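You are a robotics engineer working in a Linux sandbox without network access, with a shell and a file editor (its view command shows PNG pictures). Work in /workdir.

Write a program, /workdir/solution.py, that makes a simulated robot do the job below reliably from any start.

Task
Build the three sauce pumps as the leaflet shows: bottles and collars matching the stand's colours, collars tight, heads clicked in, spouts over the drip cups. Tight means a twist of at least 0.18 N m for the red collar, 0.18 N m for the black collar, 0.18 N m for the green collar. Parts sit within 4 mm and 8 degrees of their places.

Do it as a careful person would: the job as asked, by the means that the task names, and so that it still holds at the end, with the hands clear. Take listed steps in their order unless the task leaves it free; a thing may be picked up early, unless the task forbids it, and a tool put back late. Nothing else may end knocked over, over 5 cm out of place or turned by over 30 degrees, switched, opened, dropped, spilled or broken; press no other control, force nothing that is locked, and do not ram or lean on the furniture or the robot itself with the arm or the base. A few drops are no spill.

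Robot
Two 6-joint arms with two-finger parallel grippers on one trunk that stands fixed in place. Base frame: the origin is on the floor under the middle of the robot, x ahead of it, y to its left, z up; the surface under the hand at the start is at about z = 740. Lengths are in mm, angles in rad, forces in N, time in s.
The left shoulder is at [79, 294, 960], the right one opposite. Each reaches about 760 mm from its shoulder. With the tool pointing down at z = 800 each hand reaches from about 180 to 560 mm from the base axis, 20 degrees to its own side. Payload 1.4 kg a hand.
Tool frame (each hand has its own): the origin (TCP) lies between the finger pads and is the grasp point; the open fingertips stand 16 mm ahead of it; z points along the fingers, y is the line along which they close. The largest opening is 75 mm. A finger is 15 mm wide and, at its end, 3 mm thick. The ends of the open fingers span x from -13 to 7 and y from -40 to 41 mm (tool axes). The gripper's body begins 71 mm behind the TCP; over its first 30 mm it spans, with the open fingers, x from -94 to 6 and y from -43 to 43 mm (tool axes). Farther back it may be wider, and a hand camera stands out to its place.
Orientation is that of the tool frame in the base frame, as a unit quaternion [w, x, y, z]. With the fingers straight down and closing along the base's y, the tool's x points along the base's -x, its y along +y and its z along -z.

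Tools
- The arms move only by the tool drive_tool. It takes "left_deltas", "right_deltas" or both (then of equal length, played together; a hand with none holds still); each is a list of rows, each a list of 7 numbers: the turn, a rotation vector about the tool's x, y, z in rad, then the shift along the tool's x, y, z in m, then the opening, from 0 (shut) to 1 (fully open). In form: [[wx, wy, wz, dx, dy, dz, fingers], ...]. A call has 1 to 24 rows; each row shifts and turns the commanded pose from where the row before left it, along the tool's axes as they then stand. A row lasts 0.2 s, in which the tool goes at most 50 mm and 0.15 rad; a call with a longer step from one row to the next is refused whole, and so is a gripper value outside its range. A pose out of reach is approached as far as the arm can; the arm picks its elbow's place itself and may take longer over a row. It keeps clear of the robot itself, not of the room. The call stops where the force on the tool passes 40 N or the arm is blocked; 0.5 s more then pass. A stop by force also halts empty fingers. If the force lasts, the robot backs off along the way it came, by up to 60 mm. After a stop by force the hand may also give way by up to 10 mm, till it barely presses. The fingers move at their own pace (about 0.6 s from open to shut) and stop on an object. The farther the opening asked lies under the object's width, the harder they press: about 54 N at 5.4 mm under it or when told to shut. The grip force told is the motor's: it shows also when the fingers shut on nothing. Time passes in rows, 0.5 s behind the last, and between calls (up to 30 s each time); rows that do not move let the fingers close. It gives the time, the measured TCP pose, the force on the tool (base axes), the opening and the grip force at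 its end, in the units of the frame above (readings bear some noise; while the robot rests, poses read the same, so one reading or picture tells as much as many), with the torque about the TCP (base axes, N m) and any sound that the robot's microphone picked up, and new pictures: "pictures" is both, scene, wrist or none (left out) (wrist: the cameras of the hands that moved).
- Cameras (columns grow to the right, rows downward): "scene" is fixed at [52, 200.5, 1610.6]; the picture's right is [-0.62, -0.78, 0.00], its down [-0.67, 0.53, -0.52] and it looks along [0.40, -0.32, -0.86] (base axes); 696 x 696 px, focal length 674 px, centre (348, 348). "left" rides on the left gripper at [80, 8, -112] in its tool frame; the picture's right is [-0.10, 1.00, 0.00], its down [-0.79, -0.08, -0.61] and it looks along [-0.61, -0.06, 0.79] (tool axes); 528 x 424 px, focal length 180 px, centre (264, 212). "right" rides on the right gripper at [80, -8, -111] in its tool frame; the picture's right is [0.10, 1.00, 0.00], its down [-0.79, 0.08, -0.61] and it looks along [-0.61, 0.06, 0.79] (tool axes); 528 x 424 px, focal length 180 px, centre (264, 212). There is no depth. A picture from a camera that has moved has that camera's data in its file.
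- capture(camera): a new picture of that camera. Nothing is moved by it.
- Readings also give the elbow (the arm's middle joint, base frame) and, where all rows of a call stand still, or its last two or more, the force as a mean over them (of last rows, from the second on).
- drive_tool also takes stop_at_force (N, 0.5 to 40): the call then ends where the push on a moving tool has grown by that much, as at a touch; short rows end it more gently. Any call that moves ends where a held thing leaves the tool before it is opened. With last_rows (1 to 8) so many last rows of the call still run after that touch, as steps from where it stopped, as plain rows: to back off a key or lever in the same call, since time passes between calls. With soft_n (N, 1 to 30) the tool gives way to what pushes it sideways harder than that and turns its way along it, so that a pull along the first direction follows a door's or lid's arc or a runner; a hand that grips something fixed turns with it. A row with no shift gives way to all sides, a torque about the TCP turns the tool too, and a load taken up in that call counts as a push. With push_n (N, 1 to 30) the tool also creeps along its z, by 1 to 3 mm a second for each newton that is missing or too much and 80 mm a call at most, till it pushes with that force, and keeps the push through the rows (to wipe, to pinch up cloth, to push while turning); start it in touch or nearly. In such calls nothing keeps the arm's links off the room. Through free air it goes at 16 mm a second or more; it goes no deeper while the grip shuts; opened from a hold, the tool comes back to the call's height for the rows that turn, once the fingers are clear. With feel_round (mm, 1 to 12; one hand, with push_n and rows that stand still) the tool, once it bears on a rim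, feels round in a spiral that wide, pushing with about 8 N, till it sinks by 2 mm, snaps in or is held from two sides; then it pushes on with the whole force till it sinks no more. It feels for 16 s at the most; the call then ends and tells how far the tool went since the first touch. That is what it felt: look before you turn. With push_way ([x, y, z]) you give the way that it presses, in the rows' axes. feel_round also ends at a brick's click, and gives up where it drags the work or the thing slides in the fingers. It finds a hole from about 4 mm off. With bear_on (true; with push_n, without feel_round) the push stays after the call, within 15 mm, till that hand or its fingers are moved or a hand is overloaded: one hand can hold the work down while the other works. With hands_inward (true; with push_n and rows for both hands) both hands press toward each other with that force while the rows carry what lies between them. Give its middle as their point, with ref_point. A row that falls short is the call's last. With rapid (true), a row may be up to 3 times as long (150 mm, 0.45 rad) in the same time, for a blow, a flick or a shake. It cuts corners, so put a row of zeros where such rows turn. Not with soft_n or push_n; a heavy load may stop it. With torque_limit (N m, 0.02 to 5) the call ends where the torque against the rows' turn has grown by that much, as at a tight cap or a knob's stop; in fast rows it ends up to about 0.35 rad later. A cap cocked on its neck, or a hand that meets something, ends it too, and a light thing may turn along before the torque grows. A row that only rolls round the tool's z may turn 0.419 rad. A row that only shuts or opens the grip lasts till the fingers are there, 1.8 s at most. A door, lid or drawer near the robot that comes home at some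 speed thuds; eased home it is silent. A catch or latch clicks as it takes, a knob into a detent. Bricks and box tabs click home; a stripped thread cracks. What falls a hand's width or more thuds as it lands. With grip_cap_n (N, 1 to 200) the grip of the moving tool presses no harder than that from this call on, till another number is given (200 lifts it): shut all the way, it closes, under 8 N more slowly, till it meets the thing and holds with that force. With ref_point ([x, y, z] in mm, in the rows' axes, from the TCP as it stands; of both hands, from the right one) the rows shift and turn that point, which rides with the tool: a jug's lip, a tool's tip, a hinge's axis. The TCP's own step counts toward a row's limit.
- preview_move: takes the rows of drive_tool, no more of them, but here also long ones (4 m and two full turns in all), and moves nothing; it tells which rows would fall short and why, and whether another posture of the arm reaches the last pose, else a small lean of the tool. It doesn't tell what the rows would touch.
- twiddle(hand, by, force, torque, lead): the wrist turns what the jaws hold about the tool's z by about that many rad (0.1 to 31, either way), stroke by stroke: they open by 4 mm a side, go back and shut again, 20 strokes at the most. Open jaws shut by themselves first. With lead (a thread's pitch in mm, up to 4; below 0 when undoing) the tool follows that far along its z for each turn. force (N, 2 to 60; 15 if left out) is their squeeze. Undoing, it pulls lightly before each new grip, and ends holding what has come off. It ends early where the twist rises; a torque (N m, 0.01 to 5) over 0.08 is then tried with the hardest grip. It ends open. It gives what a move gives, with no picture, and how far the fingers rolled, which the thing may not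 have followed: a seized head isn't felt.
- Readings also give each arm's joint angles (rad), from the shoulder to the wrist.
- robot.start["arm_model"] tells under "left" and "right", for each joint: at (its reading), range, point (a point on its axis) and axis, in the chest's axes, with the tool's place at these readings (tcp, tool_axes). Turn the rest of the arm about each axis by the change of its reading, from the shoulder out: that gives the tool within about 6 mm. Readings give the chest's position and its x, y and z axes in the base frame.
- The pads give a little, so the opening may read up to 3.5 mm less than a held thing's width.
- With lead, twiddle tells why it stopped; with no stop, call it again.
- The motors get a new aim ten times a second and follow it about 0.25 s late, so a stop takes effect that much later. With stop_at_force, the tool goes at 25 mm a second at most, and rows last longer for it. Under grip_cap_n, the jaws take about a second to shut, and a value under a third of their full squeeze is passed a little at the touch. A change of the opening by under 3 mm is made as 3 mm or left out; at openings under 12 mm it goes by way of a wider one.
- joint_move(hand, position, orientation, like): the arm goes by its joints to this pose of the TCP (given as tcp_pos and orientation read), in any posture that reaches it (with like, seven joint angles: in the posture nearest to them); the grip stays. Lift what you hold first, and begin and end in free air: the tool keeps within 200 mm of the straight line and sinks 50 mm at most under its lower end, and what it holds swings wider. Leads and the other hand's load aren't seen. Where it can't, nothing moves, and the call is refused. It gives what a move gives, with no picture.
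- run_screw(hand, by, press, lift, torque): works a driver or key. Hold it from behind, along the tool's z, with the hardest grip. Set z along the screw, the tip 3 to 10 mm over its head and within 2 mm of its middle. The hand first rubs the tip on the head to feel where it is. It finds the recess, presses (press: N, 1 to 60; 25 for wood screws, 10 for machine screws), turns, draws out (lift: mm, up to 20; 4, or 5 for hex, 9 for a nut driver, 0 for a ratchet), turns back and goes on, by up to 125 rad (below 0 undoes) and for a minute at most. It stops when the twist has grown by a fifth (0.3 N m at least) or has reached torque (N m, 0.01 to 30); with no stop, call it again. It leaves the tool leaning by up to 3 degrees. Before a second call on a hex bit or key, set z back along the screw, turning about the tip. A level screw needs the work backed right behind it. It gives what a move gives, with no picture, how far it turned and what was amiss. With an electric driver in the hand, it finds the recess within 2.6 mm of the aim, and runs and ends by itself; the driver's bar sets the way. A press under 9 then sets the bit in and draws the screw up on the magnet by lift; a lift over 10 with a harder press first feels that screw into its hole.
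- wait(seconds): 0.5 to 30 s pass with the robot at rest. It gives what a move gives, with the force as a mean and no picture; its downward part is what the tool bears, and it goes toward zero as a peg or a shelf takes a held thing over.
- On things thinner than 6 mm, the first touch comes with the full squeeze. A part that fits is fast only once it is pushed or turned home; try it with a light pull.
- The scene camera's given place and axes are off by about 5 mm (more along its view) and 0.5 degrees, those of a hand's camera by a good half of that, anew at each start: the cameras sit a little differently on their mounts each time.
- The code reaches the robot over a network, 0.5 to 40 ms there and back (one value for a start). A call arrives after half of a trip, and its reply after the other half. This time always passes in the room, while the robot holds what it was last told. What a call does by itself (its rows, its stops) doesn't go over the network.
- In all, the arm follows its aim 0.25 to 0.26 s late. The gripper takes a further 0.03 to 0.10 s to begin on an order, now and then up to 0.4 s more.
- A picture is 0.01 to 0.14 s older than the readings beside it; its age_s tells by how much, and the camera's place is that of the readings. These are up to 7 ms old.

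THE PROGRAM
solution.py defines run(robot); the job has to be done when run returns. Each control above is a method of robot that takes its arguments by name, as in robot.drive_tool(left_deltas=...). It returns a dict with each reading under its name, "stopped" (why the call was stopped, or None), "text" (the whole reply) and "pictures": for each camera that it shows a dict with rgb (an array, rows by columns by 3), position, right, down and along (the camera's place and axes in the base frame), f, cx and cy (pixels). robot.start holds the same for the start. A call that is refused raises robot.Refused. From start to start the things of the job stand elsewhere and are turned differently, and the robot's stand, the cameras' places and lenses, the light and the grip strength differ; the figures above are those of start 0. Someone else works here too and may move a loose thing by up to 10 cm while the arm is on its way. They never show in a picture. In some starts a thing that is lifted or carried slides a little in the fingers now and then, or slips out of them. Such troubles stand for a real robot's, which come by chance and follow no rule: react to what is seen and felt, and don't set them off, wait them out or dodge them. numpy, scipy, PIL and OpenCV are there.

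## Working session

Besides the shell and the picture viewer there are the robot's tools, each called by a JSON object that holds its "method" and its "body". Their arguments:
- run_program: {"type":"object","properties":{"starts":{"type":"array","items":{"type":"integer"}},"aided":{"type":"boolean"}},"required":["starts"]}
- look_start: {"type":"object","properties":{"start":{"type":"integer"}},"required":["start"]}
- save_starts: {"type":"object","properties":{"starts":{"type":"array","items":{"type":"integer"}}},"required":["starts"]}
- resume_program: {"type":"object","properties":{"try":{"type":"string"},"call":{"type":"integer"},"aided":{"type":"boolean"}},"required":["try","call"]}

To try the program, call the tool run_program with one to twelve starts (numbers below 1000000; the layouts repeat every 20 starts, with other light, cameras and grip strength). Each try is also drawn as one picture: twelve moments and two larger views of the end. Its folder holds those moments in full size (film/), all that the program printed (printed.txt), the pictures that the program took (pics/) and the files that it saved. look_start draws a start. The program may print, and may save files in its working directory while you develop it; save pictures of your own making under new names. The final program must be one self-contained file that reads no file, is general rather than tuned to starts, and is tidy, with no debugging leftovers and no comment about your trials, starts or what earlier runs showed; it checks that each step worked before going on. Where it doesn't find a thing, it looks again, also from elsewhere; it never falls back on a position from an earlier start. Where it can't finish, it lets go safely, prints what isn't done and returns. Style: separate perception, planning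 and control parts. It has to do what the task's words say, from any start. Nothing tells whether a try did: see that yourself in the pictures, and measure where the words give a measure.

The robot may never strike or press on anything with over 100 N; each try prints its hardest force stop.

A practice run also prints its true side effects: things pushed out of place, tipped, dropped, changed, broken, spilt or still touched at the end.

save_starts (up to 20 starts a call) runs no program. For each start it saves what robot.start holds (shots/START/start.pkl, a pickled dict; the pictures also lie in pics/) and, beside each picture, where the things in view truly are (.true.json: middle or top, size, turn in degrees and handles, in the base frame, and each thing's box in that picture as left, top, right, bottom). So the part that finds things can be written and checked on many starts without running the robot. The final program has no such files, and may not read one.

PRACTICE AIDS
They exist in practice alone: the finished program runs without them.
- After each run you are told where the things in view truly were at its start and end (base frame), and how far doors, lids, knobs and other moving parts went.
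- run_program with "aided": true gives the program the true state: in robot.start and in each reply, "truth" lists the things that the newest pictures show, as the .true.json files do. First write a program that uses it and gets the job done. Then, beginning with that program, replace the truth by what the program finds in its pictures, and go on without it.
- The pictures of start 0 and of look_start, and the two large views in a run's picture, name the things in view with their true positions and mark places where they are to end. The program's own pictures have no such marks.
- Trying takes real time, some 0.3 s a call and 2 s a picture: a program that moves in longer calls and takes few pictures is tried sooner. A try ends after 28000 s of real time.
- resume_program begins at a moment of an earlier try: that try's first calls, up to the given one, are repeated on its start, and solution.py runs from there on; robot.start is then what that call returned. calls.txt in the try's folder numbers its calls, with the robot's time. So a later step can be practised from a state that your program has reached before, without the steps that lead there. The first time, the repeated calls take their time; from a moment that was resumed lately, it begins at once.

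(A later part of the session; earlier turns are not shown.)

```bash
cd /workdir; ls; wc -l src/*
```

```text
cache
dev
old
pics
runs
shots
snap
solution.py
src
start0
      0 src/__pycache__
    293 src/a_geometry.py
    322 src/b_models.py
    205 src/c_kinematics.py
    308 src/d_vision.py
    129 src/e_world.py
    316 src/f_detect.py
    211 src/f_track.py
    207 src/g_paths.py
    470 src/h_grasps.py
    144 src/i_plans.py
    185 src/j_control.py
    121 src/k_looking.py
    340 src/l_skills.py
    196 src/m_job.py
   3447 total
```

```bash
cd /workdir; cat src/i_plans.py src/l_skills.py
```

```text
from h_grasps import *

# ======================================================================================================================
# Planning: where parts go in the pumps, and the strokes that turn them there
# ======================================================================================================================


def spout_headings(world, head, colour):
    """Headings from which the spout can be swung over its cup without meeting another pump."""
    others = [part for part in world.parts if part.station not in (None, colour)]
    headings = [SPOUT_HEADING]
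    for way in (1, -1):
        for angle in SPOUT_HEADING + way * np.arange(1, 14) * 10 * DEG:
            pose = upright(world.spot("head", colour, FITTINGS["head"].seat), angle)
            if clearances(apply(pose, head.skin), others, 10).min() < 8:
                break
            headings.append(angle)
    return np.array(headings)


def berths_in_pump(world, part, colour):
    name = part.kind.name
    fitting = FITTINGS[name]
    headings = spout_headings(world, part, colour) if part.kind is HEAD else [SPOUT_HEADING]
    return [Berth(upright(world.spot(name, colour, fitting.seat + drop), angle),
                  lift=max(fitting.mouth + 12 - fitting.seat - drop, 25), guided=True,
                  cost=2.4 * (drop - fitting.drops[0]) / (fitting.drops[-1] + 1) + 0.4 * abs(angle - SPOUT_HEADING))
            for drop in fitting.drops for angle in headings]


def plumb(pose, point):
    """The pose stood upright about a point in its own frame."""
    return turned(pose, rot_between(pose[:3, 2], EZ), apply(pose, point))


def tool_over(arm, tip, target):
    """The tool's pose at which the held part stands plumb with its tip at the target."""
    pose = plumb(arm.held.pose, tip)
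    if arm.held.kind.turns == 4:
        pose = turned(pose, rot(-wrap(heading(pose[:3, 0]), np.pi / 2) * EZ), apply(pose, tip))
    return shift(target - apply(pose, tip)) @ pose @ inverse(arm.in_hand)


def plan_sighting(world, arm, sample_view, stack, mouth):
    """A pose beside the mouth from which the hand's camera sees the most of it past the held part; None without any."""
    tools = np.array([tool_over(arm, np.zeros(3), point) for point in circle_points(mouth + 12 * EZ, EZ, 28, 8)[0]])
    q, room = arm.model.solve(tools)
    free = (room > 0.02) & (Space(world, arm).clearance(q, 8) > 5)

    def shown(tool):
        view = copy.copy(sample_view)
        view.pose = tool @ arm.mount
        return len(Edges(view, stack[:1], stack + [Body(arm.held.shape, tool @ arm.in_hand)]))

    return max(tools[free], key=shown, default=None)


class Hunch:
    """Where a mouth may truly lie from where it seems to be. It is least sure along the line of sight."""

    STEP = 0.2

    def __init__(self, sight, play):
        self.sight, self.play = unit(sight), play
        self.along, aside = np.mgrid[-30:31, -30:31] * self.STEP
        self.offsets = np.stack([aside, self.along, 0 * aside], -1) @ axes_from(EZ, sight).T
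        self.odds = (1 + ((self.along / 1.3) ** 2 + (aside / 0.5) ** 2) / 3) ** -2.5
        self.drifts = []

    def aim(self):
        """The offset to start from, given that the tip drifts aside as it is lowered."""
        chance = ndimage.gaussian_filter(self.odds, np.hypot(0.4, self.play / 2) / self.STEP, mode="constant")
        return self.offsets.reshape(-1, 3)[chance.argmax()] - sum(self.drifts) / (len(self.drifts) + 0.8)

    def rule_out(self, start, offset):
        """Takes in that the tip, lowered from one offset from the mouth, has met the rim at another."""
        self.drifts.append((offset - start) * (1, 1, 0))
        self.odds *= 0.1 + 0.9 * ramp(norm((self.offsets - offset)[..., :2]), self.play - 0.3, self.play + 0.5)

    def feel_depth(self, offset):
        """Takes in the height at which the tip seems to be while it lies on the rim."""
        along = offset[2] * norm(self.sight[:2]) / min(self.sight[2], -0.1)
        P('  depth says', along)  #dbg
        self.odds *= (1 + ((self.along - along) * self.sight[2] / 0.55) ** 2 / 3) ** -1.5


@dataclass
class Stroke:
    """A grip about a seated part's axis, given for an axis through the origin, and the angle that it can swing by."""
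    arm: ArmState
    grip: np.ndarray
    hand_way: np.ndarray
    opening: float
    angle: float


def plan_towing(world, way):
    """A hold on a free peg or socket, by which the board can be slid along a way; None without any."""
    bodies, options = world.bodies(), []
    pins = [(np.array([x, y, z]), width) for x, z, width in ((SOCKET_X, 17, 18.4), (PEG_X, 10, 8.6)) for y in HOLDER_YS]
    for arm, (pin, width) in itertools.product(world.arms, pins):
        if clearances(pin[None], world.loose(), 20)[0] > 15:
            azimuths, tilts = np.mgrid[-180:180:15, 0:21:10].reshape(2, -1) * DEG
            tools = tool_pose(pin, azimuths, tilts) @ shift((-PAD_X, 0, -10))
            costs = sum(posture_cost(arm, shift(offset) @ tools)[0] for offset in (0 * EZ, 50 * EZ, way))
            costs += sum(crowding(hand_clearances(shift(rise * EZ) @ tools, width + 12, bodies, ridges_of(bodies)))
                         for rise in (0, 20, 50))
            costs += tilts + 2 * np.abs(np.cross(tools[:, :3, 1], unit(way))[:, 2]) + 8 / width + abs(pin[1] + 255) / 200
            tool = tools[costs.argmin()]
            options.append((costs.min(), Hold(arm, None, tool, None, width, pin, tool[:3, 1], 50 * EZ, None, width + 12)))
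    cost, hold = min(options, key=lambda option: option[0], default=(NO_WAY, None))
    return hold if cost < NO_WAY else None


def plan_stroke(world, part, centre, width, wanted):
    """The grip at the centre that turns a part best by the wanted angle about the vertical; None without any."""
    step, opening, options = 5 * DEG, width + 2 * FINGER_ROOM, []
    bodies = world.bodies([part])
    ridges = ridges_of(bodies)
    for arm, tilt, depth in itertools.product(world.arms, np.arange(0, 71, 10) * DEG, (6, 10)):
        azimuths = heading(centre - arm.root) + np.copysign(step, wanted) * np.arange(-26, 27)
        grips = tool_pose(np.zeros(3), azimuths, tilt) @ shift((-PAD_X, 0, -depth))
        tools = shift(centre) @ grips
        cost, q = posture_cost(arm, tools)
        usable = np.flatnonzero(cost < NO_WAY)
        if not len(usable):
            continue
        room = hand_clearances(tools[usable], opening, bodies, ridges)
        cost[usable] += crowding(room - 1) + crowding(link_clearances(arm, q[usable], bodies, 15) - 6)
        for first in np.flatnonzero(cost < NO_WAY):
            worst = np.maximum.accumulate(cost[first:first + 1 + int(min(abs(wanted), 2.6) / step + 0.99)])
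            angles = np.minimum(step * np.arange(len(worst)), abs(wanted))
            total = worst + 0.5 * np.maximum((abs(wanted) + 0.01) / (angles + 0.01), 1 + 2 * (angles < abs(wanted)))
            options.append((total.min() + 0.5 * tilt + 6 * max(tilt - 45 * DEG, 0) + 0.03 * depth, arm, grips[first], angles[total.argmin()]))
    for cost, arm, grip, angle in sorted(options, key=lambda option: option[0]):
        if cost >= NO_WAY:
            break
        for way in 50 * unit([EZ - grip[:3, 2], EZ, -grip[:3, 2]]):
            tools = shift(centre + np.linspace(0, 1, 7)[:, None] * way) @ grip
            shut = part.distance(hand_points(tools[:1], width + 2)[0], 3).min()
            room = hand_clearances(tools, opening, bodies + [part], ridges_of(bodies + [part])).min()
            if shut > 0 and room > 1.6 and posture_cost(arm, tools)[0].max() < NO_WAY:
                return Stroke(arm, grip, way, opening, np.copysign(angle, wanted))
    return None
from k_looking import *

# ======================================================================================================================
# Control: handling the parts
# ======================================================================================================================

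GRIP_FORCE = {"drip cup": 12, "bottle": 45, "tube": 45, "collar": 45, "spring": 25, "head": 45}
TOWING_GRIP, TOWING_STEP = 45, 12.0
TIGHT_TWIST, BEAR_DOWN, CLICK_PUSHES = 0.3, 2.5, (17, 23, 30)


def shows_tight(twists):
    """Whether the last twists, read step by step, lie surely above what the task asks for."""
    return twists[-1] >= 1.5 * TIGHT_TWIST or min(twists[-2:]) >= TIGHT_TWIST


class Hands:
    def __init__(self, lookout):
        self.lookout, self.control, self.world, self.random = lookout, lookout.control, lookout.world, lookout.random
        self.failed_grips = []

    def router(self, part, goals=(), ignoring=(), foreseen=()):
        return Router(self.world, part, goals, self.random, self.failed_grips, ignoring, foreseen)

    def holder(self, part):
        return next((arm for arm in self.world.arms if arm.held is part), None)

    def _find_again(self, part, fit):
        if fit.support < 0.28:
            self.world.forget(part)
            raise Setback(f"the {part.kind} is not where it was", part.middle)

    def _pinch(self, arm, name, width, force):
        self.control.shut(arm, force)
        P('  shut', arm.opening, width, self.control.reply[arm.name + '_grasp_force'])  #dbg
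        if not width - 4.5 < arm.opening < width + 2.5:
            raise Setback(f"the fingers have missed the {name}", arm.tool[:3, 3])

    def take(self, part, hold, earlier):
        """Lifts a part, or leaves it alone if a close look shows that the plan no longer suits it.

        That look is added to the earlier ones, and the more of them there are, the more leeway a plan has.
        """
        arm, control, world = hold.arm, self.control, self.world
        planned = Part(part.kind, hold.part_pose)
        part.pose, grip = planned.pose, inverse(planned.pose) @ hold.tool
        site, closing = apply(inverse(planned.pose), hold.site), hold.closing @ planned.pose[:3, :3]
        self.failed_grips.append(hold.tool)
        control.set_fingers(arm, hold.opening)
        control.go(arm, arm.readings_for(shift(hold.hand_way) @ hold.tool))
        views = [self.lookout.look_from_above(), self.lookout.look(arm, part)][::-1]
        self._find_again(part, refit_resting(world, part, views + earlier, 4 * DEG, 2.5, may_flip=True))
        P('  truth', tell_truth(part))  #dbg
        before, now = self.router(part).hand_clearance(np.array([hold.tool, part.pose @ grip]), hold.opening)
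        P('  room', before, now)  #dbg
        if farthest_shift(planned, part.pose) > 5 + 7 * len(earlier) or now < min(before, 2) - 1 - len(earlier):
            earlier.append(views[0])
            self.failed_grips.pop()
            return
        control.settle(arm, shift(0.85 * hold.hand_way) @ part.pose @ grip, 2.0, 1)
        control.glide(arm, part.pose @ grip, 9)
        refit_resting(world, part, [self.lookout.look(arm, part)])
        P('  at grip', pose_step(arm.tool, part.pose @ grip) * D6, control.force(arm))  #dbg
        if gap_between(arm.tool, part.pose @ grip)[0] > 7 or control.force(arm) @ unit(hold.hand_way) > 18:
            raise Setback(f"the way to the {part.kind} is blocked", part.middle)
        control.settle(arm, part.pose @ grip, 1.5, 1)
        in_hand = inverse(arm.tool) @ part.pose
        in_hand = turned(in_hand, rot_between(in_hand[:3, :3] @ closing, EY), apply(in_hand, site))
        self._pinch(arm, part.kind, hold.width, GRIP_FORCE[part.kind.name])
        arm.held, arm.site, arm.held_width = part, site, arm.opening
        arm.in_hand = shift(-apply(in_hand, site)[1] * EY) @ in_hand
        refit_held(world, arm, self.lookout.look(arm))
        control.glide(arm, shift(hold.part_way) @ arm.tool)
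        notice_slip(world, arm, self.lookout.look(arm))
        self.failed_grips.pop()
        earlier.clear()

    def bring(self, hold):
        """Carries the held part to the upper end of the straight way to a berth; gives False if it slid on the way."""
        arm = hold.arm
        self.control.go(arm, arm.readings_for(shift(hold.part_way) @ hold.tool))
        return not notice_slip(self.world, arm, self.lookout.look(arm))

    def _let_go(self, hold):
        """Opens the hand, draws it back and gives views of what it has left."""
        arm, part = hold.arm, hold.arm.held
        self.control.press(arm, 1, 2)
        self.control.release(arm, hold.opening)
        self.control.glide(arm, shift(hold.hand_way) @ arm.tool)
        return [self.lookout.look_from_above(), self.lookout.look(arm, part)][::-1]

    def put_down(self, hold):
        arm, part = hold.arm, hold.arm.held
        self.control.settle(arm, shift(hold.part_way) @ hold.tool, 2.0, 1)
        self.control.glide(arm, shift(5 * EZ) @ hold.tool)
        self.control.sink(arm, 11)
        views = self._let_go(hold)
        part.pose = laid_to_rest(part.kind, shift(-part.kind.hover(part.pose) * EZ) @ part.pose)
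        self._find_again(part, refit_resting(self.world, part, views, 6 * DEG, 4))

    def carry(self, router):
        """Brings the router's part above one of its goals, by way of other grips if need be; gives the hold there."""
        part, looks = router.part, []
        for _ in range(11):
            arm = self.holder(part)
            cost, holds = router.plan_leaving(arm) if arm else router.plan_taking()
            P('PLAN', 'leave' if arm else 'take', part.kind, part.middle, cost, *map(describe, holds))  #dbg
            if not holds:
                break
            if not arm:
                self.take(part, holds[0], looks)
            elif self.bring(holds[0]):
                if holds[0].berth in router.goals:
                    return holds[0]
                self.put_down(holds[0])
        raise Setback(f"no way for the {part.kind}")

    def set_aside(self, part, away_from=None):
        self.put_down(self.carry(self.router(part).aim_at_free_places(away_from)))

    def lower_and_let_go(self, arm):
        self.control.sink(arm, arm.tool[2, 3] - TABLE_Z)
        self.control.press(arm, 1, 2)
        self.control.release(arm, arm.opening + 2 * FINGER_ROOM)
        self.come_free()

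    def _sight(self, arm, stack, mouth):
        """Finds a pump's parts one by one, from where the held part does not hide them."""
        tool = plan_sighting(self.world, arm, self.lookout.last_view[arm], stack, mouth)
        if tool is not None:
            self.control.glide(arm, tool)
        view = self.lookout.look(arm, *stack)
        steer_by(self.world, arm, view, stack, mouth)
        for part in stack[::-1]:
            refit_seated(self.world, part, [view], (0.1, 0.7))
        snap(view, [arm.held, *stack], self.world.all_but(None), 'sight', mouth, 60, 5)  #dbg

    def _tip_offset(self, arm, colour):
        """Looks where the held part's tip is from its mouth."""
        part, name = arm.held, arm.held.kind.name
        stack, mouth = self.world.stack(name, colour), self.world.spot(name, colour, FITTINGS[name].mouth)
        view = self.lookout.glance(arm) if stack else self.lookout.look(arm)
        if stack:
            steer_by(self.world, arm, view, stack, mouth)
        snap(view, [part, *stack], self.world.all_but(None), 'aim', mouth, 50, 6)  #dbg
        return apply(part.pose, on_axis(FITTINGS[name].tip)) - mouth, view

    def _aim(self, arm, colour, offset):
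        """Steers the held part's tip to an offset from its mouth, by sight; gives the offset that it got to."""
        part, fitting = arm.held, FITTINGS[arm.held.kind.name]
        target = self.world.spot(part.kind.name, colour, fitting.mouth) + offset
        for gain in (1, 1, 0.7, 0.7):
            self.control.glide(arm, blend(arm.tool, tool_over(arm, on_axis(fitting.tip), target), gain))
            miss = self._tip_offset(arm, colour)[0] - offset
            P('  miss', miss, np.degrees(part.pose[:2, 2]))  #dbg
            if norm(miss[:2]) < 0.25 + 0.35 * fitting.play and angle_between(part.pose[:3, 2], EZ) < 1.5 * DEG:
                break
        return offset + miss

    def insert(self, hold, colour):
        """Puts the held part into its pump: it aims, feels whether the tip goes in, and aims anew if not."""
        arm, part, control, world = hold.arm, hold.arm.held, self.control, self.world
        fitting, stack = FITTINGS[part.kind.name], world.stack(part.kind.name, colour)
        mouth, depth = world.spot(part.kind.name, colour, fitting.mouth), fitting.mouth - fitting.tip - hold.berth.pose[2, 3]

        def entered():
            return fitting.mouth - apply(part.pose, on_axis(fitting.tip))[2]

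        if fitting.play < 1:
            self._sight(arm, stack, mouth)
        if fitting.tip:
            control.glide(arm, tool_over(arm, np.zeros(3), mouth + 7 * EZ))
        hunch = Hunch(mouth - apply(tool_over(arm, on_axis(fitting.tip), mouth), arm.mount[:3, 3]), fitting.play)
        for attempt in range(6):
            start = self._aim(arm, colour, hunch.aim() + (3.5 if attempt else 5) * EZ)
            control.sink(arm, 10 - entered())
            P('  ENTERED', entered(), 'of', depth, 'from', start @ axes_from(EZ, hunch.sight), tell_truth(part))  #dbg
            past_rim = entered() > 6.5
            if past_rim:
                control.sink(arm, depth + 3 - entered())
            if entered() > depth - max(5, depth / 4):
                break
            offset, view = self._tip_offset(arm, colour)
            P('  on rim at', offset @ axes_from(EZ, hunch.sight))  #dbg
            if not notice_slip(world, arm, view):
                hunch.rule_out(start, offset)
                if attempt == 0 and not past_rim and part.kind is not HEAD:
                    hunch.feel_depth(offset)
            control.glide(arm, shift((6 + max(entered(), 0)) * EZ) @ arm.tool)
        else:
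            self.failed_grips.append(hold.tool)
            control.glide(arm, shift(20 * EZ) @ arm.tool)
            self.set_aside(part)
            raise Setback(f"the {part.kind} does not go in")
        P('  DOWN', entered(), 'of', depth)  #dbg
        views = self._let_go(hold)
        part.station = colour
        self.confirm(part, views)

    def confirm(self, part, views):
        """Makes sure that a part sits in its pump, by more views if these leave a doubt."""
        if sits_right(self.world, part, views):
            return
        views = self.lookout.look_around(part.middle + 15 * STAR, 2, part.middle[2] + np.array([70, 150]))
        if not views or not sits_right(self.world, part, views):
            part.station, part.fast = None, False
            raise Setback(f"the {part.kind} does not sit right", part.middle)

    def _close_in(self, part, height, width, angle):
        """Brings open fingers about a seated part, so that they can turn it; gives the stroke."""
        stroke = plan_stroke(self.world, part, apply(part.pose, on_axis(height)), width, angle)
        if stroke is None:
            raise Setback(f"no grip turns the {part.kind}")
        arm, centre = stroke.arm, apply(part.pose, on_axis(height))
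        P('STROKE', arm.name, np.degrees([angle, stroke.angle, np.arccos(-stroke.grip[2, 2])]))  #dbg
        self.control.set_fingers(arm, stroke.opening)
        self.control.go(arm, arm.readings_for(shift(centre + stroke.hand_way) @ stroke.grip))
        self._track(arm, part, height, self.lookout.look(arm, part))
        self.control.glide(arm, shift(apply(part.pose, on_axis(height))) @ stroke.grip, 10)
        return stroke

    def _track(self, arm, part, height, view):
        stack = self.world.stack(part.kind.name, part.station)
        steer_by(self.world, arm, view, stack if part.kind is HEAD else [part, *stack], apply(part.pose, on_axis(height)))
        if part.kind is HEAD:
            part.pose = seat_of(self.world, part, part.station)
            refit_head(self.world, part, [view], 50 * DEG)
        snap(view, [part, *stack], self.world.all_but(None), 'track', part.middle)  #dbg

    def _grip_axis(self, part, height, width, stroke, force):
        self._track(stroke.arm, part, height, self.lookout.glance(stroke.arm))
        self.control.settle(stroke.arm, shift(apply(part.pose, on_axis(height))) @ stroke.grip, 1.5, 1)
        self._pinch(stroke.arm, part.kind, width, force)

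    def _draw_back(self, part, stroke):
        self.control.glide(stroke.arm, shift(stroke.hand_way) @ stroke.arm.tool)
        self.confirm(part, [self.lookout.look(stroke.arm, part), self.lookout.look_from_above()])

    def tighten(self, collar):
        """Screws a collar down till the twist, less that of a stroke with open fingers, shows it tight."""
        control, height, width = self.control, COLLAR_HEIGHT / 2 + 1, 2 * COLLAR_RADIUS
        stroke = self._close_in(collar, height, width, -4 * np.pi)
        arm, count = stroke.arm, int(abs(stroke.angle) / (26 * DEG)) + 1
        idle, twists, swung = [], [0.0], abs(stroke.angle)
        for _ in range(count):
            control.swing(arm, collar.middle, stroke.angle / count)
            idle.append(control.twist(arm))
        for _ in range(int(8 * np.pi / abs(stroke.angle)) + 1):
            control.swing(arm, collar.middle, swung)
            self._grip_axis(collar, height, width, stroke, GRIP_FORCE["collar"])
            swung = 0.0
            while swung < abs(stroke.angle) - 3 * DEG and not shows_tight(twists):
                step = min((10 if collar.pose[2, 3] < NEARLY_TIGHT_LEVEL else 30) * DEG, abs(stroke.angle) - swung)
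                lead = THREAD_PITCH * step / (2 * np.pi)
                control.swing(arm, collar.middle, -step, -lead - BEAR_DOWN * (swung == 0))
                collar.pose[2, 3], swung = max(TIGHT_LEVEL, collar.pose[2, 3] - lead), swung + step
                twists.append(control.twist(arm) - np.median(idle))
            P('  twists', np.array(twists[-6:]) * 100, 'idle', np.array(idle) * 100, 'turned', (106 - collar.pose[2, 3]) * 120, 'off', arm.tool[:3, 3] - apply(collar.pose, on_axis(height)), control.force(arm), arm.opening)  #dbg
            collar.fast = shows_tight(twists)
            if collar.fast:
                control.swing(arm, collar.middle, 4 * DEG, BEAR_DOWN)
            control.release(arm, stroke.opening)
            if collar.fast:
                control.swing(arm, collar.middle, swung)
                return self._draw_back(collar, stroke)
        raise Setback(f"the {collar.kind} does not get tight")

    def click_in(self, head):
        """Turns a head's spout over its cup, as far as one grip allows, and once it is there pushes the head home."""
        control, height, width = self.control, (STEM_HEIGHT + HEAD_HEIGHT) / 2 + 1, 2 * KNOB_RADIUS
        stroke = self._close_in(head, height, width, spout_miss(head))
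        arm, swung, (low, high) = stroke.arm, 0.0, sorted((0, stroke.angle))
        self._grip_axis(head, height, width, stroke, GRIP_FORCE["head"])
        self._track(arm, head, height, self.lookout.glance(arm))
        for _ in range(3):
            angle, centre = np.clip(spout_miss(head), low - swung - 0.2, high - swung + 0.2), head.pose[:3, 3]
            P('  spout', np.degrees([spout_miss(head), angle]))  #dbg
            if abs(angle) < 1.5 * DEG:
                break
            control.swing(arm, centre, angle)
            head.pose, swung = turned(head.pose, rot(angle * EZ), centre), swung + angle
            self._track(arm, head, height, self.lookout.look(arm, head))
        if abs(spout_miss(head)) < 3.5 * DEG:
            self._push_home(arm, head)
        control.release(arm, stroke.opening)
        self._draw_back(head, replace(stroke, hand_way=rot(swung * EZ) @ stroke.hand_way))
        if not is_done(head):
            raise Setback("the head is not clicked in with its spout over the cup")

    def _push_home(self, arm, head):
        for force in CLICK_PUSHES:
            before = arm.tool[2, 3]  #dbg
            self.control.press(arm, force, 8)
            P('  push', force, head.fast, before - arm.tool[2, 3], self.control.force(arm))  #dbg
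            if head.fast:
                break
        self.control.press(arm, 1, 8)
        P('  relaxed', before - arm.tool[2, 3], self.control.force(arm))  #dbg

    def tow_board(self, offset, enough=lambda: False):
        """Slides the board by a peg or a socket, till that is at an offset from its first place or it is enough."""
        control, world = self.control, self.world

        def way_left(pin):
            return apply(world.first_place, pin + offset) - pin

        hold = plan_towing(world, way_left(np.array([0, HOLDER_YS[1], 0])))
        if hold is None:
            raise Setback("no grip slides the board")
        arm = hold.arm
        control.set_fingers(arm, hold.opening)
        control.go(arm, arm.readings_for(shift(hold.hand_way) @ hold.tool))
        for share in (0.4, 0):
            self.lookout.look(arm)
            control.glide(arm, shift(share * hold.hand_way) @ hold.tool, 9)
        self._pinch(arm, "peg or socket", hold.width, TOWING_GRIP)
        course = unit(way_left(hold.site)) @ world.first_place[:3, :3]
        for _ in range(24):
            way, ahead = way_left(hold.site), world.first_place[:3, :3] @ course
            P('  tow', way, control.force(arm))  #dbg
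            if way @ ahead < 2 or enough():
                break
            control.glide(arm, shift(0.5 * way - max(0.5 * way @ ahead - TOWING_STEP, 0) * ahead) @ arm.tool, 4)
            self.lookout.look_from_above()
        control.rest(arm, 10, soft_n=2)
        P('  eased', control.force(arm))  #dbg
        control.release(arm, hold.opening)
        control.glide(arm, shift(hold.hand_way) @ arm.tool)
        self.lookout.look_from_above()
        self.lookout.look(arm)
        P('  towed', pose_step(np.eye(4), world.first_place) * D6)  #dbg

    def come_free(self):
        """After a setback: opens an empty hand a little, and takes each hand up and away from what it may touch."""
        for arm in self.world.arms:
            if not arm.held and self.control.fingers[arm] == 0:
                self.control.release(arm, arm.opening + 10)
            path = work_free(Space(self.world, arm), arm.q, 25)
            if len(path) > 1:
                self.control.follow(arm, path, CREEP_PACE)
```

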